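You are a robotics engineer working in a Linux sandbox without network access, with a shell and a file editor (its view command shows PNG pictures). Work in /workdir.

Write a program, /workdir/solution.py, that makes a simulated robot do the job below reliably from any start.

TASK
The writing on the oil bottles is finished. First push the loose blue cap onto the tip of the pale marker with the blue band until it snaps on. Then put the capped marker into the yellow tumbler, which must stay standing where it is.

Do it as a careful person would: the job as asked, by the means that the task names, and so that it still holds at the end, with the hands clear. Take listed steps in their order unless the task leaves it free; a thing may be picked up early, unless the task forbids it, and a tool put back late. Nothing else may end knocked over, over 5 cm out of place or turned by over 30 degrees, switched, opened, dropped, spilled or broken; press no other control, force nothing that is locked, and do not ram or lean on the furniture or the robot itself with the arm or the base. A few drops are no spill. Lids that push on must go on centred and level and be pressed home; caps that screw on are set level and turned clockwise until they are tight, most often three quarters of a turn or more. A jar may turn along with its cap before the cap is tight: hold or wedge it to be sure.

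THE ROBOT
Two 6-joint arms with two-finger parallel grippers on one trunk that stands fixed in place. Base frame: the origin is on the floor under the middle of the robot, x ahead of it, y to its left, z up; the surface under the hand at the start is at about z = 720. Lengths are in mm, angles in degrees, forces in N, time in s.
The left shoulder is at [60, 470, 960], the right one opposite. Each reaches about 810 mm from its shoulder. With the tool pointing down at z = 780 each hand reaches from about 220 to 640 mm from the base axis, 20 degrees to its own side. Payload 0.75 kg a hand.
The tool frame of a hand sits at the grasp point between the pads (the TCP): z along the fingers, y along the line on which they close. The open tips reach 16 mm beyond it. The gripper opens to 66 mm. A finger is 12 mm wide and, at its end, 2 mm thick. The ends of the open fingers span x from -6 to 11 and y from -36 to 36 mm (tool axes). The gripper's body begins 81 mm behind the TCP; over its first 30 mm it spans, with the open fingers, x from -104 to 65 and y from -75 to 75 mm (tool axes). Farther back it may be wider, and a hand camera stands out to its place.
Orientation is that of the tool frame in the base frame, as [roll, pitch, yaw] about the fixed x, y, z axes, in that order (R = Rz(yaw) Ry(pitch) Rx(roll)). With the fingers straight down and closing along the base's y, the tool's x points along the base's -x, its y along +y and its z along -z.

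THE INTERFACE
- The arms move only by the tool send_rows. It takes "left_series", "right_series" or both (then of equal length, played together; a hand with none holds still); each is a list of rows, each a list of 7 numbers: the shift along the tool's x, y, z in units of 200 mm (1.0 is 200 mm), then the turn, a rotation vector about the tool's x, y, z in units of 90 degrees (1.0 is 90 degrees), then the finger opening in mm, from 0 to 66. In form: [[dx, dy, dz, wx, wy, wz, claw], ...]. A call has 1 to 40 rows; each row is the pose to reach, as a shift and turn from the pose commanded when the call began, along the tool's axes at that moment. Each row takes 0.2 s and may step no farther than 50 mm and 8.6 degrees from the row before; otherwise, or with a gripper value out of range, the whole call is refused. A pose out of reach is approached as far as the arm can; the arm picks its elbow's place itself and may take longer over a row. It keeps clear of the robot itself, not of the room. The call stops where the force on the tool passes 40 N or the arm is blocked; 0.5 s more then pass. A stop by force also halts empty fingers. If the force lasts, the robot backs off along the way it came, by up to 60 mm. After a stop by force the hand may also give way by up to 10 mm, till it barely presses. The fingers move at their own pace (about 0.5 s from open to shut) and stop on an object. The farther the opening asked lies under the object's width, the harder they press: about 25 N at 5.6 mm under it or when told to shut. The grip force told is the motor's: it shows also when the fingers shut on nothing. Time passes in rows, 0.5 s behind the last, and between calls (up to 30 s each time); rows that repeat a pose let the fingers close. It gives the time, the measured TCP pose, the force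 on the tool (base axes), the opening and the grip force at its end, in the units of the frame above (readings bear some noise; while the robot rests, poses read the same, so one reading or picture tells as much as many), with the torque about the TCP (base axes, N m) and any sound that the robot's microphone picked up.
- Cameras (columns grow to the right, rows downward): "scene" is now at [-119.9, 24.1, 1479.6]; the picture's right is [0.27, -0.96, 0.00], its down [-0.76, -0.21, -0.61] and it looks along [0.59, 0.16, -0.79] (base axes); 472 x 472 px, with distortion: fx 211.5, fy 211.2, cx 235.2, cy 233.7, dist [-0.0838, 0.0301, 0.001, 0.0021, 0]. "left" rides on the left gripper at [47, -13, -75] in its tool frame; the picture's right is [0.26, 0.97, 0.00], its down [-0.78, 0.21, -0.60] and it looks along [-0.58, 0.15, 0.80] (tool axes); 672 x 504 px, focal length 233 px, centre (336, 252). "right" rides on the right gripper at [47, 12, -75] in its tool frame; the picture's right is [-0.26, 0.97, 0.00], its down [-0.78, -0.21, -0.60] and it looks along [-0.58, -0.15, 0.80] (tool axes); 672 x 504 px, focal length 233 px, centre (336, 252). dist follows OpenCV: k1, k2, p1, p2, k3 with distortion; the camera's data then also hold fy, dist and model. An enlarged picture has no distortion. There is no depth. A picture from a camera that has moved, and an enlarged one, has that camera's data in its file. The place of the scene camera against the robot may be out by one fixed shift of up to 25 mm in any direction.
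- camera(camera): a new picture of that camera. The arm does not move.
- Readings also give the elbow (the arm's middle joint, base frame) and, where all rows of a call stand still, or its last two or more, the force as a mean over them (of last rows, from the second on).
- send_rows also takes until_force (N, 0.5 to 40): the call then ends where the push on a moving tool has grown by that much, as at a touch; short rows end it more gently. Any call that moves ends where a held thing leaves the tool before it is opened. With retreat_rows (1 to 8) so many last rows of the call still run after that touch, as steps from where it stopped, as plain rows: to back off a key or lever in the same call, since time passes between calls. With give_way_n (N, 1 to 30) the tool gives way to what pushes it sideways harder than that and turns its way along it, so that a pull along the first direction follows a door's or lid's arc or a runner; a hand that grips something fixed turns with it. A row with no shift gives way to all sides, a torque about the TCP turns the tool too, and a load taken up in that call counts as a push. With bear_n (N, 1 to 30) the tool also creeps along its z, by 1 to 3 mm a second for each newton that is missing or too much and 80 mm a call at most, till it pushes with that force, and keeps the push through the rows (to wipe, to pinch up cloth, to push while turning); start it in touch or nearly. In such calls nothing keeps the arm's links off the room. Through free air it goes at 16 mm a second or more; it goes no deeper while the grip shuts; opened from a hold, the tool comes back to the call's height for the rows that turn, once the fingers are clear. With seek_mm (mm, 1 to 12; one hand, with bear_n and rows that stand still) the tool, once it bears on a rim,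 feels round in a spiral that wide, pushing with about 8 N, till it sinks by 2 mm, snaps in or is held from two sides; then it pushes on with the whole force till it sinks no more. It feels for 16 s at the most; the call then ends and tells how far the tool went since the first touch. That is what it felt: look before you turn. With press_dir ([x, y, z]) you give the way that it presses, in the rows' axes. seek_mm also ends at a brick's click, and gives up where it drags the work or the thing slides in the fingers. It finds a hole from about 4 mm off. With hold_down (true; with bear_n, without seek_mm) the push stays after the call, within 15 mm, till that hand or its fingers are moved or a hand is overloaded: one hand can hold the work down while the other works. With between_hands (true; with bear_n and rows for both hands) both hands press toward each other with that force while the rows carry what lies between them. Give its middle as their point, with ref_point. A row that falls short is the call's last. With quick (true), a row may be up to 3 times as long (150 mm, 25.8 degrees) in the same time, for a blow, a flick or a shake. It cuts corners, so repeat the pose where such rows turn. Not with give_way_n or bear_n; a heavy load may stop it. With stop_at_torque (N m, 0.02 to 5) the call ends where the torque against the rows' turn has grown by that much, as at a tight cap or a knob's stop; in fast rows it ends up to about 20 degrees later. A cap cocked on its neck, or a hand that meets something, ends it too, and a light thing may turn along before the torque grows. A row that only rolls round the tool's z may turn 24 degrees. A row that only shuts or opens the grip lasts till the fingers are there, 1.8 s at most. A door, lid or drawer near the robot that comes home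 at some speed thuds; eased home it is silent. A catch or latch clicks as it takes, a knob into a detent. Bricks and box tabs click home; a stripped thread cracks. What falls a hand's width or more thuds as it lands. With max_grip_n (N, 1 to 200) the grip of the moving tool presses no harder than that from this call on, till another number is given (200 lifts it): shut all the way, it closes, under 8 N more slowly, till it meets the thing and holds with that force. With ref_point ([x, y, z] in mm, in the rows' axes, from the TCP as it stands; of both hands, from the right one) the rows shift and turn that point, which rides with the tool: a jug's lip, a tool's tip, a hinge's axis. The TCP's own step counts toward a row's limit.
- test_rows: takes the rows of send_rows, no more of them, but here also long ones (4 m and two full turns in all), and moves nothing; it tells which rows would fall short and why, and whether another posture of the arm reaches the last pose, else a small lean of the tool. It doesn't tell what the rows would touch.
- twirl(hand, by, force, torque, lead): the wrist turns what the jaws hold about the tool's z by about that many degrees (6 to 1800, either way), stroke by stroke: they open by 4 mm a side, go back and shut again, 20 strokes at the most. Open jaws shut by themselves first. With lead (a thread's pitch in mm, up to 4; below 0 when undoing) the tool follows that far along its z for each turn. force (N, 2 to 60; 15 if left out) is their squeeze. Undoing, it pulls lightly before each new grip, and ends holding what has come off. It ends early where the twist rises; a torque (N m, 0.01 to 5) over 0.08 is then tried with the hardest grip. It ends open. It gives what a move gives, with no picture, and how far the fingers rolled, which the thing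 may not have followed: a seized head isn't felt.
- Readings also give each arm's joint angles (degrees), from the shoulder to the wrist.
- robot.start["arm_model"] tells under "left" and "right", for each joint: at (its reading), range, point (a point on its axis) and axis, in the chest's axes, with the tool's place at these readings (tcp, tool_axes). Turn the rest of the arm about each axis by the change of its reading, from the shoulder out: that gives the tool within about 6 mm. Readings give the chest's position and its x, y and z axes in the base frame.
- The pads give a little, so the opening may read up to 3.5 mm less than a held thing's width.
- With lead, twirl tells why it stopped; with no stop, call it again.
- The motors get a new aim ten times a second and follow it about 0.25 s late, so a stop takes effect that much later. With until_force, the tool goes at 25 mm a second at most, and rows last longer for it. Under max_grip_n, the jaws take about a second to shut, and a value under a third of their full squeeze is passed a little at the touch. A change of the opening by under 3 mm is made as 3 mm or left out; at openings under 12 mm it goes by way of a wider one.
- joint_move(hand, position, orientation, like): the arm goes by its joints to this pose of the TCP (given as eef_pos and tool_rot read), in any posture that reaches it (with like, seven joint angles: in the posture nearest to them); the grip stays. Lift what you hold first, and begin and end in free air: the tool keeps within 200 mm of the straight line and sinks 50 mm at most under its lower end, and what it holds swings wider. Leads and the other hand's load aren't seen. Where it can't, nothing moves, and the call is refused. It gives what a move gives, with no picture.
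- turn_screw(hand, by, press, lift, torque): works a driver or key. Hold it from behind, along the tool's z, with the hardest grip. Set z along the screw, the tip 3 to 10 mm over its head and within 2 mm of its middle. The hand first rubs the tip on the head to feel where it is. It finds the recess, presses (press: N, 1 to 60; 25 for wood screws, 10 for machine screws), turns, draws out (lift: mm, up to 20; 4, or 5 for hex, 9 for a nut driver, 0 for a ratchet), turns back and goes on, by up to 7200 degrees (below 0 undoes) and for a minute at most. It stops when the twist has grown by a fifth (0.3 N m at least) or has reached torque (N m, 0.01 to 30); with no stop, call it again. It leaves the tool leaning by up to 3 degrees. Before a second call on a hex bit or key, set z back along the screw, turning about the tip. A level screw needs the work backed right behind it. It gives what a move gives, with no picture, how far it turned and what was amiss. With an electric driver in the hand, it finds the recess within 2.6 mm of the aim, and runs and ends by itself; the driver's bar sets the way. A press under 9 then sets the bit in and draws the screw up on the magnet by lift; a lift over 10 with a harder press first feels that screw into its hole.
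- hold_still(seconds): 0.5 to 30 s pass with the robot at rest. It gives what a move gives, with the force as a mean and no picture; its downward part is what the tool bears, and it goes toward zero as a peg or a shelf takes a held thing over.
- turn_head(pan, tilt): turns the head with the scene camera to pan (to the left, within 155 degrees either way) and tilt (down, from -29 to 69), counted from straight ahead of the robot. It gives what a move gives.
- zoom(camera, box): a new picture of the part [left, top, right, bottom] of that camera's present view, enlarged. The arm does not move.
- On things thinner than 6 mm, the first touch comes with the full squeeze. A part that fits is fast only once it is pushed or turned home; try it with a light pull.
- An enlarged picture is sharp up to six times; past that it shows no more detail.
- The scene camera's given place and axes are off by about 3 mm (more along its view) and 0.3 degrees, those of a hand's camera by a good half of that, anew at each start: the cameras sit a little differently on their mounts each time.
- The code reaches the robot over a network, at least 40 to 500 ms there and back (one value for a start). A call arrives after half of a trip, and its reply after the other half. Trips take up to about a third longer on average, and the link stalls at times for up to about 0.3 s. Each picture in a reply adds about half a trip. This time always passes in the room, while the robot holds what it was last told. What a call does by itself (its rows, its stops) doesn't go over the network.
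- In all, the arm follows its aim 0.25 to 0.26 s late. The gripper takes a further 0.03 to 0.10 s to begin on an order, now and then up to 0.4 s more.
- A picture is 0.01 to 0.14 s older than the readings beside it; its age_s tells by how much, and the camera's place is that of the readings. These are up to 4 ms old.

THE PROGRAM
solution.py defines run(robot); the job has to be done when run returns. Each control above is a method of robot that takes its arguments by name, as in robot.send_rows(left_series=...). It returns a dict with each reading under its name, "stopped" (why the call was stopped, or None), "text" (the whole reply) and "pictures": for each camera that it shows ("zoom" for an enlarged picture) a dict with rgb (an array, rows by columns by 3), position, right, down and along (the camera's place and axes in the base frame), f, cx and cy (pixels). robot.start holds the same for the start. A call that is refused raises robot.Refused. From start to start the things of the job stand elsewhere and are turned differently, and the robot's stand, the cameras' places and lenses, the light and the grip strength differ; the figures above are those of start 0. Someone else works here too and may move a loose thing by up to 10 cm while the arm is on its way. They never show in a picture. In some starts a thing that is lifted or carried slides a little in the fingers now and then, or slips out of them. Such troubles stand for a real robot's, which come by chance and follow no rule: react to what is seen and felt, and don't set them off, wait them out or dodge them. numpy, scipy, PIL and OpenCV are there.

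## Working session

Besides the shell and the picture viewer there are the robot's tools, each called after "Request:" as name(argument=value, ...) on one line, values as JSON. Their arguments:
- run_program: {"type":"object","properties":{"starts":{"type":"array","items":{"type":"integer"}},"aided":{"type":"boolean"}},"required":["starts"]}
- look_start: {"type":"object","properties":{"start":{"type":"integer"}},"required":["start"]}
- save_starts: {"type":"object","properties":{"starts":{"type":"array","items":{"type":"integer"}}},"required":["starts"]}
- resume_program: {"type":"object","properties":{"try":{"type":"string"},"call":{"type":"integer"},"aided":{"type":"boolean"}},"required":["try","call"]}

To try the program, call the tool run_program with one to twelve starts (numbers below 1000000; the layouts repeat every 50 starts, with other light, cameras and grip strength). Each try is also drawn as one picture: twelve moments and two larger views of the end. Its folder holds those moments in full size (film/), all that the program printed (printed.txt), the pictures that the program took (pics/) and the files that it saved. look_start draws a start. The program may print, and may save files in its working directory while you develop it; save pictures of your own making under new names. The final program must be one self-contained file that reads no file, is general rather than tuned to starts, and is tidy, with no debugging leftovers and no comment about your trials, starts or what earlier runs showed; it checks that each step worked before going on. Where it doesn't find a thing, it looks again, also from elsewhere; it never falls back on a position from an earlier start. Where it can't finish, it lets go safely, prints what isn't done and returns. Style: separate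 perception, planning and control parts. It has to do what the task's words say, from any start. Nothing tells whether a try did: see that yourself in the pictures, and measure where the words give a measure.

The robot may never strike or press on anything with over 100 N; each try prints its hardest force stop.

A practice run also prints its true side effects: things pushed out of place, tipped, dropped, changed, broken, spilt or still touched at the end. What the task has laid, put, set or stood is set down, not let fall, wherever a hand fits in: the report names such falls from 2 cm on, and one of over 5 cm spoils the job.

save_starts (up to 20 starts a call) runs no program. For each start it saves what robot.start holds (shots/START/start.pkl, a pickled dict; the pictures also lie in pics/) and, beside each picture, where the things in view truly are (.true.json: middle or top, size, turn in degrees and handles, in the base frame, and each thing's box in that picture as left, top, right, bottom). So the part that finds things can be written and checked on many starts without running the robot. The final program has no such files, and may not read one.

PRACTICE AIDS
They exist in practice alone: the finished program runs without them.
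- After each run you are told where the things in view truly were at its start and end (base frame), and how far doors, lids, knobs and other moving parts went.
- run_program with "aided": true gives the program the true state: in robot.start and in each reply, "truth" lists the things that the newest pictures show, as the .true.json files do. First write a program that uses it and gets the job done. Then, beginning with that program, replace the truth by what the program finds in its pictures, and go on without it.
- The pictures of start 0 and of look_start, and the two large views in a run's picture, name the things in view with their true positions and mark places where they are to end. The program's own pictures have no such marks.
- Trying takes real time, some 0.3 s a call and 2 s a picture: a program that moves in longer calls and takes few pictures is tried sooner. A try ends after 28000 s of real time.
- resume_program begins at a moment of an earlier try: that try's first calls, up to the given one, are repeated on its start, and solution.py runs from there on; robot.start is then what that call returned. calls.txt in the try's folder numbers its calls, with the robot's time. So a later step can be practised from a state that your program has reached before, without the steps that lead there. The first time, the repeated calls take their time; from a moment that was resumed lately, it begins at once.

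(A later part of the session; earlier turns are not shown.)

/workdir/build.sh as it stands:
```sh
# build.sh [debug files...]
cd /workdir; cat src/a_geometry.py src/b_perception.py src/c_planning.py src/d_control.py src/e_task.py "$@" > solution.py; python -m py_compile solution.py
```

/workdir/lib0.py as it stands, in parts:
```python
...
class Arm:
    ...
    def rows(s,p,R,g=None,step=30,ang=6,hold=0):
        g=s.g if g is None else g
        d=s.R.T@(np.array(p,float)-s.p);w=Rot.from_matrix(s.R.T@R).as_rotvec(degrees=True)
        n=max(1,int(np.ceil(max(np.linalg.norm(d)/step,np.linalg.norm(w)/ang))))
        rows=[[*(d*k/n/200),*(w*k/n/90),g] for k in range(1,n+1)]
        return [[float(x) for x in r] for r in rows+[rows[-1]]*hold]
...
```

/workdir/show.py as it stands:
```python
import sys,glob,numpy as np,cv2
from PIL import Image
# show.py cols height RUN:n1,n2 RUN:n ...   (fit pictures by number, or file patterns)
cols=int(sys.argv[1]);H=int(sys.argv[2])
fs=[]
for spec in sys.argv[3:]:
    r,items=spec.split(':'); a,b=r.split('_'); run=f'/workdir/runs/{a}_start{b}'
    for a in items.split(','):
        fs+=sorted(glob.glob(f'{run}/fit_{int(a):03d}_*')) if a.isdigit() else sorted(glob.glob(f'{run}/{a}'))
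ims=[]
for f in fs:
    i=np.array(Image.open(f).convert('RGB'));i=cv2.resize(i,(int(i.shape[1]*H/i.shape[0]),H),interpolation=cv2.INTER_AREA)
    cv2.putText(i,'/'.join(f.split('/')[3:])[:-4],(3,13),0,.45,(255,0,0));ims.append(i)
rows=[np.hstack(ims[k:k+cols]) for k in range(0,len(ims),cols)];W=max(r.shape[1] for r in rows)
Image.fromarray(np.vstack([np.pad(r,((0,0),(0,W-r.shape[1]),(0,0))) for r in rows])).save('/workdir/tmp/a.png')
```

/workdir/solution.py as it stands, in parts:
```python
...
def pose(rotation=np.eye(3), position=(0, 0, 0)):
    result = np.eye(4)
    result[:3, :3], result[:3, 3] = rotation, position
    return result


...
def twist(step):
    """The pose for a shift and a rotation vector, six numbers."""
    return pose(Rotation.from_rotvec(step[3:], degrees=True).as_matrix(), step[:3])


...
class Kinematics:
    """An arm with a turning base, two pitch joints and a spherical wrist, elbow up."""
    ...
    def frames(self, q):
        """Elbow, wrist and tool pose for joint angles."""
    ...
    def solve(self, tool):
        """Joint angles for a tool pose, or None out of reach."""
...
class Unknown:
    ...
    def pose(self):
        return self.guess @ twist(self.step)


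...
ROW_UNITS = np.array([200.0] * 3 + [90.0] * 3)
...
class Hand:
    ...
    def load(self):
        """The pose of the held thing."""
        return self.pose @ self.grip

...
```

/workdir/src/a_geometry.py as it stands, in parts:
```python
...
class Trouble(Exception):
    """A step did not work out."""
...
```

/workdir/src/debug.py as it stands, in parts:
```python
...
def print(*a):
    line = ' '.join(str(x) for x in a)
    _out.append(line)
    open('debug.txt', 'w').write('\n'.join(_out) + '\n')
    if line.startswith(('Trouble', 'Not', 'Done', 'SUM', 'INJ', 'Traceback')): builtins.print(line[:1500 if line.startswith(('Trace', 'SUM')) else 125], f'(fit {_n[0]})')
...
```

Request:
run_program(starts=[56,61])

```text
start 56: the program ran to its end; ended at 242 s after 192 calls; force stops 0; side effects: none; picture: runs/022_start56/film.png
truly, at the start (base frame, mm): blue marker middle [402.0, 59.0, 729.0], turned -2.0 degrees; yellow tumbler middle [499.0, 30.0, 791.0], turned -19.0 degrees; blue marker cap middle [390.0, -121.0, 738.0], turned -90.0 degrees
truly, at the end (base frame, mm): blue marker middle [493.0, 18.0, 789.0], turned 156.0 degrees; yellow tumbler middle [499.0, 30.0, 791.0], turned -19.0 degrees; blue marker cap middle [487.0, 5.0, 844.0], turned 57.0 degrees
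truly, parts that move: near sanitiser bottle press disc turns from 0 (shut) to 22 (open) degrees: 14 at the start, 14 to 14 on the way, 14 at the end
INJ 56 ['rightstow'] (fit 0)
Trouble: the hand can't stand the marker in the tumbler (fit 33)
Trouble: the hand can't stand the marker in the tumbler (fit 42)
Done: the capped marker stands in the tumbler. (fit 55)
SUM force ['24'] [' snap'] worst [(0.6, (54, 'watch')), (0.76, (53, 'watch'))] ['blue 393.'] (fit 55)

start 61: the program ran to its end; ended at 464 s after 315 calls; force stops 0; side effects: none; picture: runs/022_start61/film.png
truly, at the start (base frame, mm): blue marker middle [402.0, 59.0, 729.0], turned -2.0 degrees; yellow tumbler middle [487.0, 42.0, 791.0], turned 69.0 degrees; blue marker cap middle [390.0, -121.0, 738.0], turned -90.0 degrees
truly, at the end (base frame, mm): blue marker middle [476.0, 33.0, 789.0], turned -142.0 degrees; yellow tumbler middle [486.0, 42.0, 791.0], turned 69.0 degrees; blue marker cap middle [468.0, 21.0, 844.0], turned -113.0 degrees; maroon rag middle [667.0, -371.0, 731.0], its own corners [[627.0, -232.0, 721.0], [551.0, -457.0, 727.0], [726.0, -468.0, 724.0], [761.0, -320.0, 725.0]], 63% lying open
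truly, parts that move: near sanitiser bottle press disc turns from 0 (shut) to 22 (open) degrees: 14 at the start, 14 to 14 on the way, 14 at the end; first oil bottle press disc turns from 0 (shut) to 22 (open) degrees: 0 at the start, 0 to 0 on the way, 0 at the end
INJ 61 ['rightstow'] (fit 0)
Trouble: the left hand was stopped: stopped in row 6 (left hand): the held thing left the tool; the commanded pose is now the (fit 18)
Trouble: the left hand was stopped: stopped in row 6 (left hand): the held thing left the tool; the commanded pose is now the (fit 24)
Trouble: the left hand was stopped: stopped in row 5 (left hand): the held thing left the tool; the commanded pose is now the (fit 31)
Trouble: the left hand was stopped: stopped in row 5 (left hand): the held thing left the tool; the commanded pose is now the (fit 44)
Trouble: the hand can't stand the marker in the tumbler (fit 65)
Trouble: the hand can't stand the marker in the tumbler (fit 74)
Done: the capped marker stands in the tumbler. (fit 87)
SUM force ['21'] [' snap'] worst [(0.58, (34, 'confirm')), (0.6, (21, 'confirm'))] ['blue 438.'] (fit 87)
```

```bash
cd /workdir && cut -c1-330 runs/022_start61/debug.txt | sed -n 1,130p | grep -v "^  search\|offsets"
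```

```text
INJ 61 ['rightstow']
survey {'tumbler': (array([477.6,  37.6, 790.7]), array([0., 0., 1.])), 'marker': (array([391.2,  54.1, 729. ]), array([0., 1., 0.])), 'cap': (array([ 379.9, -126.2,  738. ]), array([-0.,  0., -1.]))}
  fit 1 gauge ['tumbler', 'marker', 'cap'] agree [[184, 102, 0], [121, 102, 0], [69, 53, 68]] differ [[16, 6, 0], [15, 5, 0], [2, 1, 4]]
pick right cap [ 377.  -125.6  738. ] [-0.  0. -1.] tool z [-0. -0. -1.]
  fit 2 confirm ['tumbler'] agree [[185]] differ [[15]]
  fit 3 confirm ['cap'] agree [[69]] differ [[4]]
  fit 4 sight ['cap'] agree [[116]] differ [[0]]
  fit 5 sight ['cap'] agree [[109]] differ [[16]]
  fit 6 find_grip ['cap'] agree [[100]] differ [[14]]
  grip right [ 0.1  0.1 -0.2 -0.3  0.2 -1.5] [ 1.4 -0.1 -1. ] [-0.2 -0.3 57.3] 18.5
pick left marker [388.   53.7 729. ] [0. 1. 0.] tool z [-0.  -0.3 -0.9]
  fit 7 confirm ['tumbler'] agree [[185]] differ [[15]]
  fit 8 confirm ['marker'] agree [[103]] differ [[4]]
  fit 9 sight ['marker'] agree [[97]] differ [[2]]
  fit 10 sight ['marker'] agree [[132]] differ [[1]]
  fit 11 find_grip ['marker'] agree [[122]] differ [[3]]
  grip left [ 1.8 -0.1 -0.4 -0.2 -0.6 -0.1] [111.9   0.   55.5] [-54.   -0.2 -19.2] 16.2
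  fit 12 find_grip ['marker'] agree [[120]] differ [[2]]
  grip left [ 0.7  0.1 -0.  -0.  -0.3 -0. ] [112.2  -0.1  54.8] [-54.1  -0.2 -18.9] 16.2
  fit 13 watch ['marker'] agree [[77], [120]] differ [[2], [1]]
  rear [337.7  74.3 751.8] [ 0.4 57.3  0.9]
put left marker [340.2   8.9 729. ] [0. 1. 0.]
pick left marker [340.2   8.9 729. ] [0. 1. 0.] tool z [ 0.1 -0.  -1. ]
  fit 14 confirm ['tumbler'] agree [[27]] differ [[6]]
  fit 15 confirm ['marker'] agree [[96]] differ [[7]]
  fit 16 sight ['marker', 'tumbler'] agree [[139, 66], [96, 146]] differ [[2, 21], [2, 23]]
  fit 17 sight ['marker'] agree [[177]] differ [[5]]
  fit 18 find_grip ['marker'] agree [[137]] differ [[4]]
  grip left [ 0.3 -0.1  2.6  0.5 -0.9  0.4] [-47.7  -0.   15.2] [57.3 -0.7  0.4] 16.2
   >> 63 send_rows stopped in row 6 (left hand): the held thing left the tool; the commanded pose is now the measured one []
Trouble: the left hand was stopped: stopped in row 6 (left hand): the held thing left the tool; the commanded pose is now the measured one
  fit 19 find_grip ['cap'] agree [[104]] differ [[12]]
  grip right [-0.2 -0.  -0.2 -0.1  0.2 -0.1] [ 1.6 -0.  -1.1] [-0.4 -0.4 57.3] 18.5
  fit 20 confirm ['tumbler'] agree [[28]] differ [[9]]
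survey {'tumbler': (array([473.3,  37.9, 790.7]), array([0., 0., 1.])), 'marker': (array([337.3, -60.4, 729. ]), array([0.1, 1. , 0. ]))}
pick left marker [337.3 -60.4 729. ] [0.1 1.  0. ] tool z [-0.  -0.3 -0.9]
  fit 21 confirm ['tumbler'] agree [[55]] differ [[37]]
  fit 22 confirm ['marker'] agree [[96]] differ [[4]]
  fit 23 sight ['marker'] agree [[130]] differ [[0]]
  fit 24 sight ['marker'] agree [[152]] differ [[4]]
   >> 84 send_rows stopped in row 6 (left hand): the held thing left the tool; the commanded pose is now the measured one []
Trouble: the left hand was stopped: stopped in row 6 (left hand): the held thing left the tool; the commanded pose is now the measured one
  fit 25 find_grip ['cap'] agree [[103]] differ [[11]]
  grip right [ 0.1  0.   0.2  0.  -0.1  0.4] [ 1.5 -0.1 -1. ] [-0.3 -0.3 57.3] 18.5
  fit 26 confirm ['tumbler'] agree [[44]] differ [[3]]
survey {'tumbler': (array([473.3,  37.8, 790.7]), array([0., 0., 1.])), 'marker': (array([342.2, -56.7, 729. ]), array([0.1, 1. , 0. ]))}
pick left marker [342.2 -56.7 729. ] [0.1 1.  0. ] tool z [ 0.1 -0.4 -0.9]
  fit 27 confirm ['tumbler'] agree [[64]] differ [[3]]
  fit 28 confirm ['marker'] agree [[96]] differ [[4]]
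  fit 29 sight ['marker', 'tumbler'] agree [[130, 30], [63, 31]] differ [[1, 2], [1, 18]]
  fit 30 sight ['marker'] agree [[189]] differ [[4]]
  fit 31 find_grip ['marker'] agree [[176]] differ [[4]]
  grip left [ 0.5  1.1  0.4  0.4 -0.3 -0.5] [54.2 -1.2 35.6] [-53.8   0.4 -19.8] 16.2
   >> 109 send_rows stopped in row 5 (left hand): the held thing left the tool; the commanded pose is now the measured one []
Trouble: the left hand was stopped: stopped in row 5 (left hand): the held thing left the tool; the commanded pose is now the measured one
  fit 32 find_grip ['cap'] agree [[99]] differ [[16]]
  grip right [-0.1 -0.  -0.1 -0.   0.1  0. ] [ 1.6 -0.  -1.1] [-0.4 -0.4 57.3] 18.5
  fit 33 confirm ['tumbler'] agree [[82]] differ [[6]]
survey {'tumbler': (array([473.1,  37.4, 790.7]), array([ 0., -0.,  1.])), 'marker': (array([344. , -97.5, 729. ]), array([0.2, 1. , 0. ]))}
pick left marker [344.  -97.5 729. ] [0.2 1.  0. ] tool z [ 0.1 -0.4 -0.9]
  fit 34 confirm ['tumbler'] agree [[15]] differ [[11]]
  fit 35 confirm ['marker'] agree [[94]] differ [[5]]
  fit 36 sight ['marker', 'tumbler'] agree [[137, 0], [37, 0]] differ [[0, 0], [8, 0]]
  fit 37 sight ['marker'] agree [[195]] differ [[3]]
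  fit 38 find_grip ['marker'] agree [[182]] differ [[13]]
  grip left [ 1.1  0.6 -0.1 -0.1 -0.7 -0.5] [74.4 -0.7 42.6] [-54.   -0.  -19.2] 16.2
  fit 39 find_grip ['marker'] agree [[182]] differ [[13]]
  grip left [-0.1 -0.  -0.1  0.   0.1 -0. ] [74.4 -0.7 42.7] [-54.   -0.  -19.3] 16.2
  fit 40 watch ['marker'] agree [[59], [180]] differ [[2], [19]]
  rear [343.8 117.3 760.3] [-0.2 57.3  0. ]
put left marker [343.   53.7 729. ] [0. 1. 0.]
pick left marker [343.   53.7 729. ] [0. 1. 0.] tool z [ 0.1  0.1 -1. ]
  fit 41 confirm ['tumbler'] agree [[75]] differ [[10]]
  fit 42 confirm ['marker'] agree [[106]] differ [[7]]
  fit 43 sight ['marker', 'tumbler'] agree [[146, 74], [87, 131]] differ [[2, 7], [0, 12]]
  fit 44 sight ['marker'] agree [[169]] differ [[6]]
   >> 158 send_rows stopped in row 5 (left hand): the held thing left the tool; the commanded pose is now the measured one []
Trouble: the left hand was stopped: stopped in row 5 (left hand): the held thing left the tool; the commanded pose is now the measured one
  fit 45 find_grip ['cap'] agree [[103]] differ [[12]]
  grip right [-0.5 -0.1 -0.5 -0.1  0.5 -0.3] [ 2.   0.1 -1.6] [-0.9 -0.4 57.3] 18.5
  fit 46 confirm ['tumbler'] agree [[64]] differ [[6]]
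survey {'tumbler': (array([473.1,  37.3, 790.7]), array([ 0., -0.,  1.])), 'marker': (array([344.5,  46.3, 729. ]), array([0., 1., 0.]))}
pick left marker [344.5  46.3 729. ] [0. 1. 0.] tool z [ 0.1  0.1 -1. ]
  fit 47 confirm ['tumbler'] agree [[77]] differ [[20]]
  fit 48 confirm ['marker'] agree [[105]] differ [[6]]
  fit 49 sight ['marker', 'tumbler'] agree [[140, 76], [99, 165]] differ [[0, 12], [1, 14]]
  fit 50 sight ['marker'] agree [[176]] differ [[7]]
  fit 51 find_grip ['marker'] agree [[145]] differ [[7]]
  grip left [-0.8 -1.3  3.8 -0.8  0.1  0.3] [-46.   -1.3  11.5] [56.9  0.8  6.5] 16.2
  fit 52 find_grip ['marker'] agree [[100]] differ [[11]]
  grip left [ 0.5 -0.1 -0.   0.  -0.3  0.1] [-46.   -1.3  11. ] [56.9  0.8  6.8] 16.2
  fit 53 watch ['marker'] agree [[75], [100]] differ [[9], [6]]
  rear [ 336.6 -118.4  731.7] [ -5.1   7.1 -56.6]
  fit 54 find_grip ['cap'] agree [[95]] differ [[14]]
  grip right [-0.9 -0.3  2.7 -0.2  0.5  0.3] [2.8 0.4 1.1] [-1.4 -0.7 57.3] 18.5
  fit 55 watch ['marker', 'cap'] agree [[78, 72], [82, 74], [31, 92]] differ [[5, 2], [8, 4], [20, 7]]
  mouth [  0.5  -3.3 -25.8] tilt [-1.5  0.6]
  rear [ 335.7 -126.9  721.8] [ -5.8   5.9 -56.7]
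  fit 56 watch ['marker', 'cap'] agree [[71, 71], [79, 75], [29, 95]] differ [[4, 2], [7, 18], [15, 13]]
  mouth [-0.8  1.  -8.4] tilt [-0.1 -0.8]
  rear [ 335.6 -126.9  722. ] [ -5.5   5.8 -56.7]
  fit 57 watch ['loosely capped marker'] agree [[109], [176], [116]] differ [[7], [26], [18]]
  rear [ 334.9 -127.3  721.7] [ -6.6   6.  -56.6]
   F 6 [ 0.1 -0.1  0.  -0.   0.1  0.1] [7.4, 4.7, 5.2]
```

```bash
cd /workdir && grep -l "left the tool" runs/01[5-9]*/printed.txt runs/02*/printed.txt runs/01[5-9]*/debug.txt runs/02*/debug.txt 2>/dev/null | xargs grep -c "Trouble.*left the tool"
```

```text
runs/015_start0/printed.txt:3
runs/015_start3/printed.txt:2
runs/015_start8/printed.txt:1
runs/019_start53/printed.txt:1
runs/019_start61/printed.txt:2
runs/022_start61/printed.txt:4
runs/015_start0/debug.txt:3
runs/015_start3/debug.txt:2
runs/015_start8/debug.txt:1
runs/019_start53/debug.txt:1
runs/019_start61/debug.txt:2
runs/022_start61/debug.txt:4
```

```bash
cd /workdir && cat > tmp/depths.py <<'E'
import re,sys,glob,numpy as np
for run in sys.argv[1:]:
  for d in sorted(glob.glob(f'/workdir/runs/{run}_start*')):
    try: L=open(d+'/debug.txt').read().split('\n')
    except: continue
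    out=[];pending=False
    for l in L:
        if l.startswith('pick') and 'marker' in l and '729.' in l: pending=True
        elif l.startswith('pick'): pending=False
        if 'left the tool' in l and l.startswith('Trouble'): out.append('LOST');pending=False
        if pending and l.startswith('  grip'):
            v=[np.array(x.split(),float) for x in re.findall(r'\[([^\]]*)\]',l)]
            p,a=v[1],v[2]/57.3
            s=(1.5-p[0])/a[0]
            out.append(f's={s:.0f} z={p[2]+s*a[2]:.1f} w={l.split()[-1]}');pending=False
    print(d.split('/')[-1],out)
E
python tmp/depths.py 018 021 022
```

```text
018_start100 []
018_start16 []
018_start55 []
018_start56 []
018_start58 []
018_start62 []
018_start63 []
018_start64 []
018_start65 []
018_start66 []
018_start67 []
018_start68 []
021_start50 ['s=65 z=10.5 w=16.3']
021_start51 ['s=63 z=12.9 w=16.3']
021_start53 ['s=63 z=11.6 w=16.2']
021_start55 ['s=63 z=10.3 w=16.3']
021_start57 ['s=-9 z=-12.2 w=18.5', 's=64 z=13.7 w=16.3']
021_start59 ['s=64 z=9.9 w=16.3', 's=52 z=10.2 w=16.5']
021_start60 ['s=54 z=10.5 w=16.4']
021_start62 ['s=65 z=12.7 w=16.2']
021_start64 ['s=64 z=9.3 w=16.3']
021_start65 ['s=64 z=8.7 w=16.2', 's=106 z=18.0 w=16.2', 's=54 z=11.0 w=16.0']
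021_start66 ['s=70 z=24.8 w=16.2', 's=63 z=13.9 w=16.2']
021_start67 ['s=64 z=11.8 w=16.4', 's=61 z=8.8 w=16.4', 's=63 z=10.6 w=16.4']
022_start56 ['s=100 z=8.6 w=16.2', 's=64 z=9.2 w=16.2']
022_start61 ['s=117 z=16.2 w=16.2', 's=49 z=15.5 w=16.2', 'LOST', 'LOST', 's=56 z=16.2 w=16.2', 'LOST', 's=77 z=16.7 w=16.2', 'LOST', 's=48 z=16.9 w=16.2']
```

```bash
cd /workdir && cat calls.py; python calls.py 022_61 left 56 64; python show.py 4 380 022_61:17,18,30,31,37,38,44,51
```

```text
import pickle,sys,numpy as np
np.set_printoptions(precision=1,suppress=True,linewidth=200)
a,b=sys.argv[1].split('_');side=sys.argv[2];lo,hi=map(int,sys.argv[3:5])
for e in pickle.load(open(f'/workdir/runs/{a}_start{b}/log.pkl','rb')):
    if lo<=e['n']<=hi:
        r=e['reply']
        if e['name']=='zoom': print(e['n'],'zoom',e['args']['camera']); continue
        rows=e['args'].get(side+'_series')
        print(e['n'],e['name'],len(rows) if rows else '-',r['clock'],np.array(r[side+'_eef_pos']),np.array(r[side+'_tool_rot']),'F',np.array(r[side+'_force']),'w',r[side+'_gripper_width'],r[side+'_gripper_force'],'q',np.delete(r[side+'_joint angles'],2),(r['stopped'] or '')[:50])
56 send_rows 7 84.3 [354.9  -7.2 740.1] [170.2   0.1  88.7] F [ 1.2 -1.6 -1.6] w 40.1 0.2 q [ 61.3  55.3  63.6 -10.1  56.6 -24.8] 
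57 send_rows 4 85.9 [354.1  -7.8 739.2] [170.2   0.   88.8] F [ 2.7 -4.  -1.3] w 40.1 0.0 q [ 61.4  55.5  63.4 -10.2  56.7 -24.6] 
58 send_rows 5 87.7 [354.8  -8.8 738.1] [170.2   0.3  88.8] F [-4.   6.2  1.9] w 30.2 0.0 q [ 61.4  55.7  63.3 -10.1  56.4 -24.6] 
59 send_rows 4 89.3 [354.9  -9.7 739. ] [170.3   0.4  88.9] F [-2.5  4.5 -0.3] w 16.2 32.2 q [ 61.3  55.7  63.1  -9.9  56.5 -24.7] 
60 send_rows 7 91.4 [352.7  -8.3 778.6] [170.1   0.2  89. ] F [  6.2 -10.   -0.3] w 16.2 31.8 q [ 61.6  51.1  63.9  -9.9  60.3 -24.9] 
61 zoom left
62 send_rows - 94.6 [352.4  -8.1 778.4] [170.1   0.2  89. ] F [ 4.6 -7.9  0.1] w 16.2 32.1 q [ 61.6  51.1  64.   -9.8  60.3 -24.9] 
63 send_rows 40 97.7 [343.5   6.9 896.9] [169.9   0.7  89.5] F [-1.5  3.1 -1.3] w 0.0 23.5 q [ 61.6  37.8  65.1  -8.9  71.9 -26.5] stopped in row 6 (left hand): the held thing left 
64 hold_still - 98.9 [343.6   6.9 897.1] [169.9   0.7  89.5] F [-5.5 10.2 -2. ] w 0.0 23.9 q [ 61.6  37.8  65.   -8.9  71.9 -26.5] 
```

View /workdir/tmp/a.png

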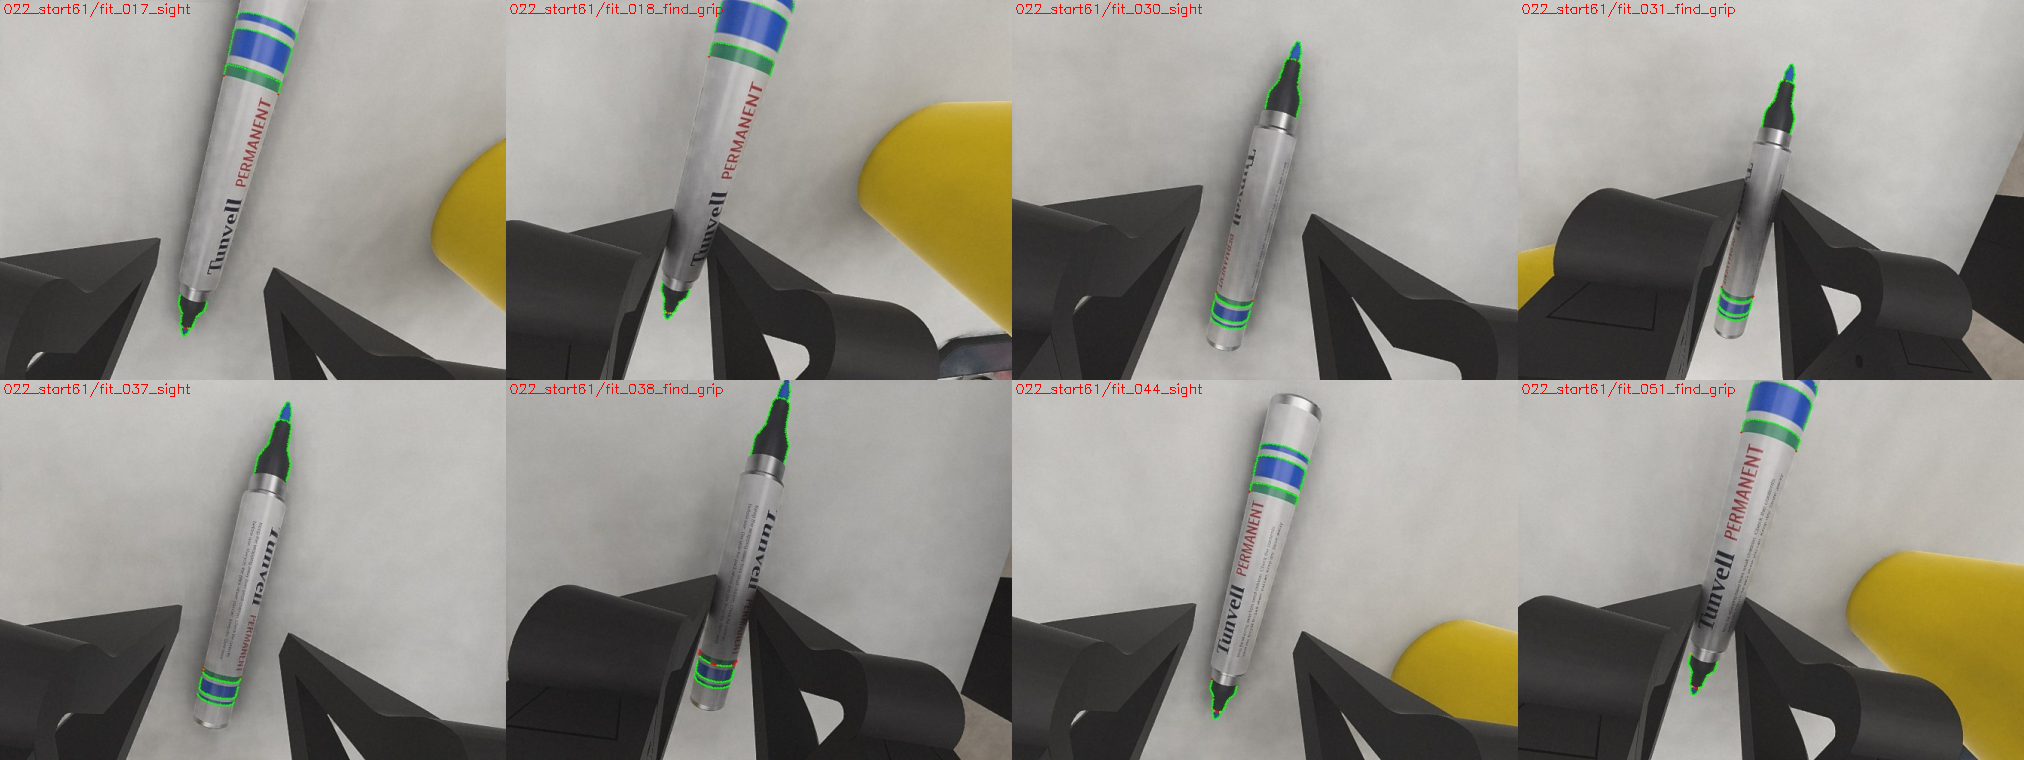

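```bash
cd /workdir && grep "offsets left" runs/022_start61/debug.txt | head -14; cat > tmp/desc.py <<'E'
import sys,pickle,numpy as np
sys.path.insert(0,'/workdir')
from solution import *
np.set_printoptions(precision=2,suppress=True,linewidth=200)
for run in sys.argv[1:]:
    a,b=run.split('_');d=f'/workdir/runs/{a}_start{b}'
    st=pickle.load(open(d+'/start.pkl','rb'));log=pickle.load(open(d+'/log.pkl','rb'))
    arm=Kinematics(st['arm_model']['left'],np.array(st['chest position']))
    print(run)
    idx=[i for i,e in enumerate(log) if e['name']=='send_rows' and 'left_series' in e['args'] and e['args']['left_series'][-1][6]==0 and log[i-1]['name']=='send_rows' and log[i-1]['args'].get('left_series',[[0]*7])[-1][6]==30]
    for i in idx:
        j=i
        while log[j-1]['name']=='send_rows': j-=1
        for e in log[j:i+1]:
            if 'left_series' not in e['args']: continue
            r=e['reply'];cmd0=e['cmd'][0];rows=e['args']['left_series']
            T=arm.frames(cmd0)[2]@twist(np.array(rows[-2][:6])*ROW_UNITS)
            qc=arm.solve(T)
            q=arm.solve(pose(Rotation.from_euler('xyz',r['left_tool_rot'],degrees=True).as_matrix(),r['left_eef_pos']))
            print(' ',e['n'],len(rows),'pos',np.array(r['left_eef_pos']),'cmd z',T[2,3].round(1),'q-cmd',q-qc,'F',r['left_force'])
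        print()
E
python tmp/desc.py 022_61 | head -50
```

```text
  offsets left [-0.2 -0.4 -0.2 -1.9  1.7 -0.4 -5.1  1.7  2. ]
  offsets left [-0.2 -0.6 -0.1 -1.9  1.3 -0.4 -8.2  4.4  3.1]
  offsets left [-0.  -0.4 -0.1 -1.9  1.1 -0.5 -8.5  4.5  1.9]
  offsets left [-0.1 -0.4 -0.  -1.8  1.3 -0.5 -8.2  3.6  1.8]
  offsets left [-0.  -0.4 -0.  -1.5  1.3 -0.6 -8.2  3.4  2. ]
  offsets left [-0.1 -0.4 -0.  -1.2  1.6 -0.8 -7.7  2.8  2.4]
  offsets left [-0.1 -0.4 -0.  -1.4  1.2 -0.7 -7.   0.9  3. ]
  offsets left [-0.1 -0.4  0.  -1.3  1.3 -0.7 -7.   0.8  3.2]
  offsets left [-0.1 -0.3 -0.  -1.4  1.2 -0.6 -7.1  0.6  3.4]
  offsets left [-0.1 -0.3 -0.  -1.2  1.3 -0.7 -7.1  0.2  3.4]
  offsets left [ 0.1 -0.3  0.  -2.   1.6 -0.3 -6.7  0.9  3.1]
  offsets left [ 0.  -0.3  0.1 -2.1  1.8 -0.3 -7.5  0.1  3.5]
  offsets left [ 0.1 -0.3  0.1 -1.8  1.6 -0.3 -7.9  0.3  3.5]
  offsets left [ 0.1 -0.3  0.1 -1.9  1.7 -0.2 -8.5 -0.4  3.6]
```

```bash
cd /workdir && rm -f debug.txt; bash build.sh; python tmp/desc.py 022_61 021_57 021_51 021_64 | head -90
```

```text
022_61
  29 7 pos [404.  115.6 735.3] cmd z 736.6 q-cmd [ 0.23 -0.32  0.88  0.16  0.14 -0.17] F [-3.2, 2.1, 1.9]
  30 4 pos [404.1 115.4 734.8] cmd z 734.0 q-cmd [ 0.3  -0.41  0.65 -0.11 -0.03 -0.01] F [-5.2, 4.8, 3.3]
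  31 4 pos [404.4 115.2 734.7] cmd z 729.2 q-cmd [ 0.4  -0.56 -0.2   0.03  0.25  0.1 ] F [-1.2, 2.9, 3.5]
  32 4 pos [404.4 115.1 734.8] cmd z 727.4 q-cmd [ 0.48 -0.73 -0.26 -0.33  0.26  0.4 ] F [4.3, -4.1, 2.6]
  33 6 pos [404.9 114.2 734.8] cmd z 725.6 q-cmd [ 0.72 -1.46  0.67  0.25  0.92  0.59] F [1.5, 4.1, 11.4]
  34 4 pos [404.3 113.1 734.9] cmd z 744.7 q-cmd [-0.09  0.97  0.29  0.26 -0.21 -0.55] F [-1.9, 0.6, -0.5]

  56 7 pos [354.9  -7.2 740.1] cmd z 743.1 q-cmd [-0.14  0.16  0.25 -0.3   0.19  0.29] F [1.2, -1.6, -1.6]
  57 4 pos [354.1  -7.8 739.2] cmd z 743.0 q-cmd [ 0.2   0.16  0.47  0.04 -0.15  0.22] F [2.7, -4.0, -1.3]
  58 5 pos [354.8  -8.8 738.1] cmd z 737.7 q-cmd [-0.2  -0.35  0.61  0.11  0.29  0.16] F [-4.0, 6.2, 1.9]
  59 4 pos [354.9  -9.7 739. ] cmd z 755.4 q-cmd [ 0.03  1.65 -0.01 -0.22  0.28  0.08] F [-2.5, 4.5, -0.3]

  79 7 pos [351.8 -64.2 737.3] cmd z 741.9 q-cmd [ 0.25  0.26  0.18  0.5   0.57 -0.36] F [-2.1, 3.9, -0.9]
  80 4 pos [351.8 -65.  737.1] cmd z 754.9 q-cmd [ 0.28  1.52  0.21  0.45  0.16 -0.3 ] F [5.1, -8.0, -1.7]
  81 4 pos [350.4 -64.8 736.9] cmd z 740.7 q-cmd [ 0.28  0.26  0.16  0.36 -0.09  0.16] F [-1.5, 3.5, 0.1]
  82 5 pos [352.8 -67.3 738.6] cmd z 735.8 q-cmd [ 0.35 -0.39  0.13  0.11  0.49  0.12] F [-9.9, 17.0, 4.0]
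  83 4 pos [352.5 -68.1 739.1] cmd z 756.6 q-cmd [ 0.03  1.59  0.1  -0.24  0.06  0.14] F [0.7, -0.5, 0.5]

  104 7 pos [352.  -54.6 738.8] cmd z 746.7 q-cmd [ 0.2   0.35  0.54  0.3   0.78 -0.2 ] F [-6.0, 10.9, -0.5]
  105 6 pos [354.2 -58.6 738. ] cmd z 741.5 q-cmd [ 0.08 -0.    0.43  0.21  0.73 -0.06] F [2.6, -5.5, 1.6]
  106 4 pos [353.9 -58.8 738.2] cmd z 756.4 q-cmd [ 0.06  1.59  0.21 -0.22  0.14  0.31] F [-0.5, -1.1, -0.1]

  132 7 pos [358.7 -75.7 738.3] cmd z 746.8 q-cmd [ 0.1   0.35  0.61  0.54  0.68 -0.48] F [-4.4, 8.3, -0.8]
  133 5 pos [359.7 -78.6 737.9] cmd z 740.7 q-cmd [-0.06 -0.11  0.63  0.41  0.09 -0.32] F [-8.0, 12.3, 2.0]
  134 4 pos [359.2 -78.3 738. ] cmd z 757.7 q-cmd [-0.03  1.67  0.13  0.02  0.52  0.06] F [-5.9, 8.1, 0.2]

  155 7 pos [356.8  45.8 738.9] cmd z 741.1 q-cmd [-0.09  0.19  0.1  -0.19  0.12  0.44] F [0.5, 0.1, -0.3]
  156 5 pos [357.8  44.3 738.3] cmd z 738.0 q-cmd [ 0.09 -0.23  0.41 -0.08  0.26  0.48] F [-4.2, 8.0, 0.9]
  157 4 pos [357.4  44.  738.2] cmd z 753.8 q-cmd [ 0.06  1.51  0.4  -0.09 -0.16  0.03] F [-3.9, 7.3, 0.0]

  175 7 pos [357.1  30.5 738.9] cmd z 742.5 q-cmd [-0.15  0.09  0.57 -0.29  0.12  0.43] F [5.7, -10.4, 0.2]
  176 5 pos [358.2  27.8 738.9] cmd z 736.9 q-cmd [-0.22 -0.38  0.32 -0.07  0.25  0.27] F [-8.5, 14.8, 2.6]
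  177 4 pos [358.3  27.  739.8] cmd z 755.0 q-cmd [ 0.02  1.47  0.31 -0.    0.15 -0.01] F [-0.6, 1.1, -0.4]

021_57
  44 7 pos [406.7  57.6 736. ] cmd z 740.1 q-cmd [ 0.19  0.18  0.54 -0.14  0.11  0.27] F [-10.0, 14.4, -0.2]
  45 4 pos [406.4  57.2 735.1] cmd z 739.0 q-cmd [ 0.26  0.44 -0.04  0.16  0.14  0.22] F [-0.2, 1.4, 1.4]
  46 4 pos [406.1  56.9 735. ] cmd z 763.0 q-cmd [ 0.3   3.09 -0.29 -0.03  0.08  0.03] F [15.2, -17.3, -0.1]
  47 4 pos [405.   56.6 735.1] cmd z 749.7 q-cmd [ 0.22  1.69 -0.3   0.   -0.06  0.04] F [2.8, -3.5, -1.3]
  48 5 pos [404.7  56.9 735. ] cmd z 731.8 q-cmd [-0.27 -0.24 -0.18  0.14  0.34  0.01] F [-6.7, 9.4, 1.4]
  49 4 pos [404.3  56.9 734.9] cmd z 751.0 q-cmd [ 0.05  1.75 -0.08 -0.1   0.1   0.07] F [7.3, -9.6, 0.2]

  125 7 pos [395.8 -68.2 848. ] cmd z 862.6 q-cmd [-0.11  0.38  1.66 -0.05 -0.3  -0.51] F [10.3, -19.3, -1.2]
  126 4 pos [394.9 -71.6 855.7] cmd z 892.6 q-cmd [ 0.21  2.53  1.36  0.19 -0.07 -0.47] F [9.2, -16.4, -1.0]
  127 4 pos [393.5 -70.3 854.4] cmd z 871.9 q-cmd [ 0.05  1.3   0.43 -0.29  0.02  0.06] F [-5.6, 12.4, -2.6]
  128 5 pos [396.4 -74.1 851.8] cmd z 861.9 q-cmd [-0.31  0.48  0.65  0.    0.42 -0.36] F [3.0, -4.0, -1.5]
  129 4 pos [396.5 -74.1 851.9] cmd z 873.3 q-cmd [ 0.02  1.4   0.9   0.04 -0.06 -0.05] F [2.3, -4.0, 0.1]

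021_51
  58 5 pos [400.9 100.8 739. ] cmd z 742.5 q-cmd [ 0.17 -0.4   1.68 -0.17 -0.23  0.21] F [-1.8, 2.5, -1.0]
  59 4 pos [402.3 100.  737.9] cmd z 741.0 q-cmd [-0.13 -0.21  1.21  0.04 -0.07 -0.04] F [8.3, -9.3, -3.6]
  60 4 pos [400.5 101.6 737.4] cmd z 748.1 q-cmd [ 0.04  1.24 -0.07 -0.11  0.08 -0.19] F [-6.7, 8.3, -0.6]
  61 4 pos [403.   99.6 737.2] cmd z 740.4 q-cmd [ 0.06  0.01  0.76 -0.13  0.26 -0.01] F [5.0, -6.0, -1.8]
  62 5 pos [402.5  99.8 737. ] cmd z 730.9 q-cmd [ 0.04 -0.66 -0.06 -0.03  0.24  0.46] F [1.2, -2.7, 6.3]
  63 4 pos [402.4  99.3 737.1] cmd z 751.3 q-cmd [ 0.03  1.47  0.28 -0.09  0.09  0.15] F [-2.5, 3.4, 0.1]

  125 6 pos [344.9 -78.5 861.4] cmd z 868.1 q-cmd [-0.18  0.6  -0.18 -0.46  0.95 -0.02] F [-1.9, 3.1, -2.7]
  126 4 pos [344.6 -79.  859.6] cmd z 893.3 q-cmd [ 0.18  3.27 -0.39 -0.61  0.41  0.11] F [2.0, -4.2, -1.8]
  127 4 pos [344.  -76.1 857.8] cmd z 876.8 q-cmd [ 0.19  1.93 -0.32 -0.46  0.1   0.09] F [-2.0, 4.8, -2.4]
  128 5 pos [344.3 -77.8 852.7] cmd z 860.4 q-cmd [0.02 0.46 0.38 0.3  0.39 0.25] F [-0.6, -0.1, -1.4]
  129 4 pos [344.6 -77.6 852.9] cmd z 873.0 q-cmd [-0.01  1.9  -0.12  0.1   0.33 -0.01] F [2.5, -4.1, -0.5]

021_64
  31 7 pos [359.9  61.6 740.7] cmd z 741.8 q-cmd [-0.19  0.26 -0.24  0.15  0.3  -0.18] F [-6.9, 9.7, -1.2]
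  32 4 pos [360.4  61.4 740.8] cmd z 770.4 q-cmd [-0.14  3.07  0.48 -0.01 -0.19  0.11] F [-2.7, 3.3, -3.2]
  33 5 pos [359.7  61.9 737.9] cmd z 737.8 q-cmd [-0.23  0.1  -0.19  0.03  0.44 -0.23] F [0.8, -2.7, -0.3]
  34 4 pos [360.4  62.  738.4] cmd z 754.1 q-cmd [-0.08  1.55  0.44  0.13 -0.08 -0.03] F [0.4, 0.3, -0.2]
```

```bash
cd /workdir && for r in 019_start61 019_start53; do echo == $r; grep -n -B4 ">>.*left the tool" runs/$r/debug.txt | cut -c1-170; done; python calls.py 022_61 left 82 86;  python calls.py 022_61 left 106 110; python calls.py 022_61 left 156 159; ls -d runs/*start61 runs/*start11; for r in runs/*start61 runs/*start11; do echo $r $(grep -c "left the tool" $r/printed.txt) $(grep -c "doesn't hold" $r/printed.txt); done
```

```text
== 019_start61
39-  offsets left [ 0.  -0.4 -0.1 -1.9  1.2 -0.5 -8.5  4.1  2. ] sd [0.8 0.6 0.9 0.3 0.7 1.1 6.5 4.4 3.9]
40-  fit 17 sight ['marker'] agree [[177]] differ [[5]]
41-  offsets left [-0.  -0.4 -0.1 -1.9  1.4 -0.5 -8.3  3.3  1.9] sd [0.8 0.5 0.9 0.6 0.8 1.2 6.5 4.3 3.9]
42-  at [-2.1  0.8 -4.1 -0.  -0.4  0.1] 30.2
43:   >> 60 send_rows stopped in row 6 (left hand): the held thing left the tool; the commanded pose is now the measured one []
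--
71-  offsets left [ 0.1 -0.5  0.2 -2.1  0.8 -0.1 -8.   5.1  2.4] sd [0.8 0.6 0.8 0.3 0.6 1.2 6.2 4.6 3.5]
72-  fit 30 sight ['marker'] agree [[178]] differ [[10]]
73-  offsets left [ 0.  -0.6  0.2 -2.2  0.8 -0.2 -7.8  4.   2.1] sd [0.8 0.6 0.8 0.5 0.7 1.2 6.2 4.6 3.5]
74-  at [-1.   0.4 -4.6 -0.2  0.  -0. ] 29.4
75:   >> 106 send_rows stopped in row 6 (left hand): the held thing left the tool; the commanded pose is now the measured one []
== 019_start53
68-  offsets left [ 0.1  0.   0.1  1.6 -0.2  0.5  1.5  8.7  4. ] sd [0.8 0.6 0.8 0.5 0.7 1.1 5.7 4.5 3.7]
69-  at [ 0.2  0.4 -3.1  0.1 -0.1  0.1] 30.2
70-  fit 29 find_grip ['marker'] agree [[180]] differ [[3]]
71-  grip left [ 2.6  0.  -0.7 -0.1 -3.1 -0.1] [-52.6   0.    2.3] [56.4  0.2 10. ] 16.2
72:   >> 96 send_rows stopped in row 7 (left hand): the held thing left the tool; the commanded pose is now the measured one []
82 send_rows 5 120.9 [352.8 -67.3 738.6] [177.4  20.4  83.9] F [-9.9 17.   4. ] w 30.0 0.1 q [ 58.1  58.1  60.1  14.6  44.8 -46.5] 
83 send_rows 4 122.5 [352.5 -68.1 739.1] [177.5  20.6  83.9] F [ 0.7 -0.5  0.5] w 16.2 32.1 q [ 58.1  58.1  60.1  14.9  44.8 -46.6] 
84 send_rows 7 124.7 [352.9 -58.7 774.2] [177.4  20.3  83.9] F [ 3.6 -5.1 -0.4] w 0.0 24.8 q [ 57.6  52.7  63.6  14.3  46.9 -46.3] stopped in row 6 (left hand): the held thing left 
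85 hold_still - 125.9 [352.9 -58.6 774.1] [177.4  20.3  83.9] F [ 1.7 -3.5  0.1] w 0.0 24.2 q [ 57.6  52.7  63.6  14.3  46.9 -46.3] 
86 hold_still - 127.2 [352.9 -58.6 774.1] [177.4  20.3  83.9] F [ 2.5 -4.5  0.7] w 0.0 24.2 q [ 57.6  52.7  63.7  14.3  46.8 -46.3] 
106 send_rows 4 156.3 [353.9 -58.8 738.2] [-169.4  -20.1  -99.6] F [-0.5 -1.1 -0.1] w 16.2 32.6 q [ 59.5  54.3  68.9   7.7  34.8 136.3] 
107 send_rows 7 158.5 [349.8 -48.4 773.8] [-169.6  -19.6  -99.3] F [ 5.2 -7.4 -3. ] w 16.2 32.1 q [ 59.3  48.4  73.    7.2  37.1 136.9] 
108 zoom left
109 send_rows 14 161.5 [356.9 -12.7 822.9] [-172.7  -20.5  -84.9] F [-3.5  5.4 -1.2] w 0.0 25.0 q [ 57.5  38.5  81.4   4.4  38.6 150.9] stopped in row 5 (left hand): the held thing left 
110 hold_still - 162.7 [356.9 -12.8 823. ] [-172.7  -20.5  -84.9] F [-1.9  5.5 -1. ] w 0.0 24.7 q [ 57.5  38.5  81.4   4.4  38.6 150.9] 
156 send_rows 5 221.1 [357.8  44.3 738.3] [169.6  -7.1  89.8] F [-4.2  8.   0.9] w 29.8 0.0 q [ 59.8  51.3  72.6 -14.9  57.7 -22.9] 
157 send_rows 4 222.6 [357.4  44.  738.2] [169.7  -6.9  89.9] F [-3.9  7.3  0. ] w 16.2 32.0 q [ 59.8  51.3  72.6 -14.7  57.7 -22.9] 
158 send_rows 7 224.8 [352.6  41.5 778.6] [170.1  -6.8  90.1] F [-1.   2.9  0.1] w 0.0 24.3 q [ 60.2  46.9  72.6 -13.6  62.3 -23.8] stopped in row 5 (left hand): the held thing left 
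159 hold_still - 226.1 [352.7  41.5 778.7] [170.1  -6.8  90.1] F [-1.4  2.3 -0.8] w 0.0 24.7 q [ 60.2  46.9  72.6 -13.6  62.3 -23.8] 
runs/012_start11
runs/014_start11
runs/017_start61
runs/019_start61
runs/022_start61
runs/017_start61 0 0
runs/019_start61 2 0
runs/022_start61 4 0
runs/012_start11 0 0
runs/014_start11 0 0
```

```bash
cd /workdir && bash build.sh src/debug.py
```

```text
(no output)
```

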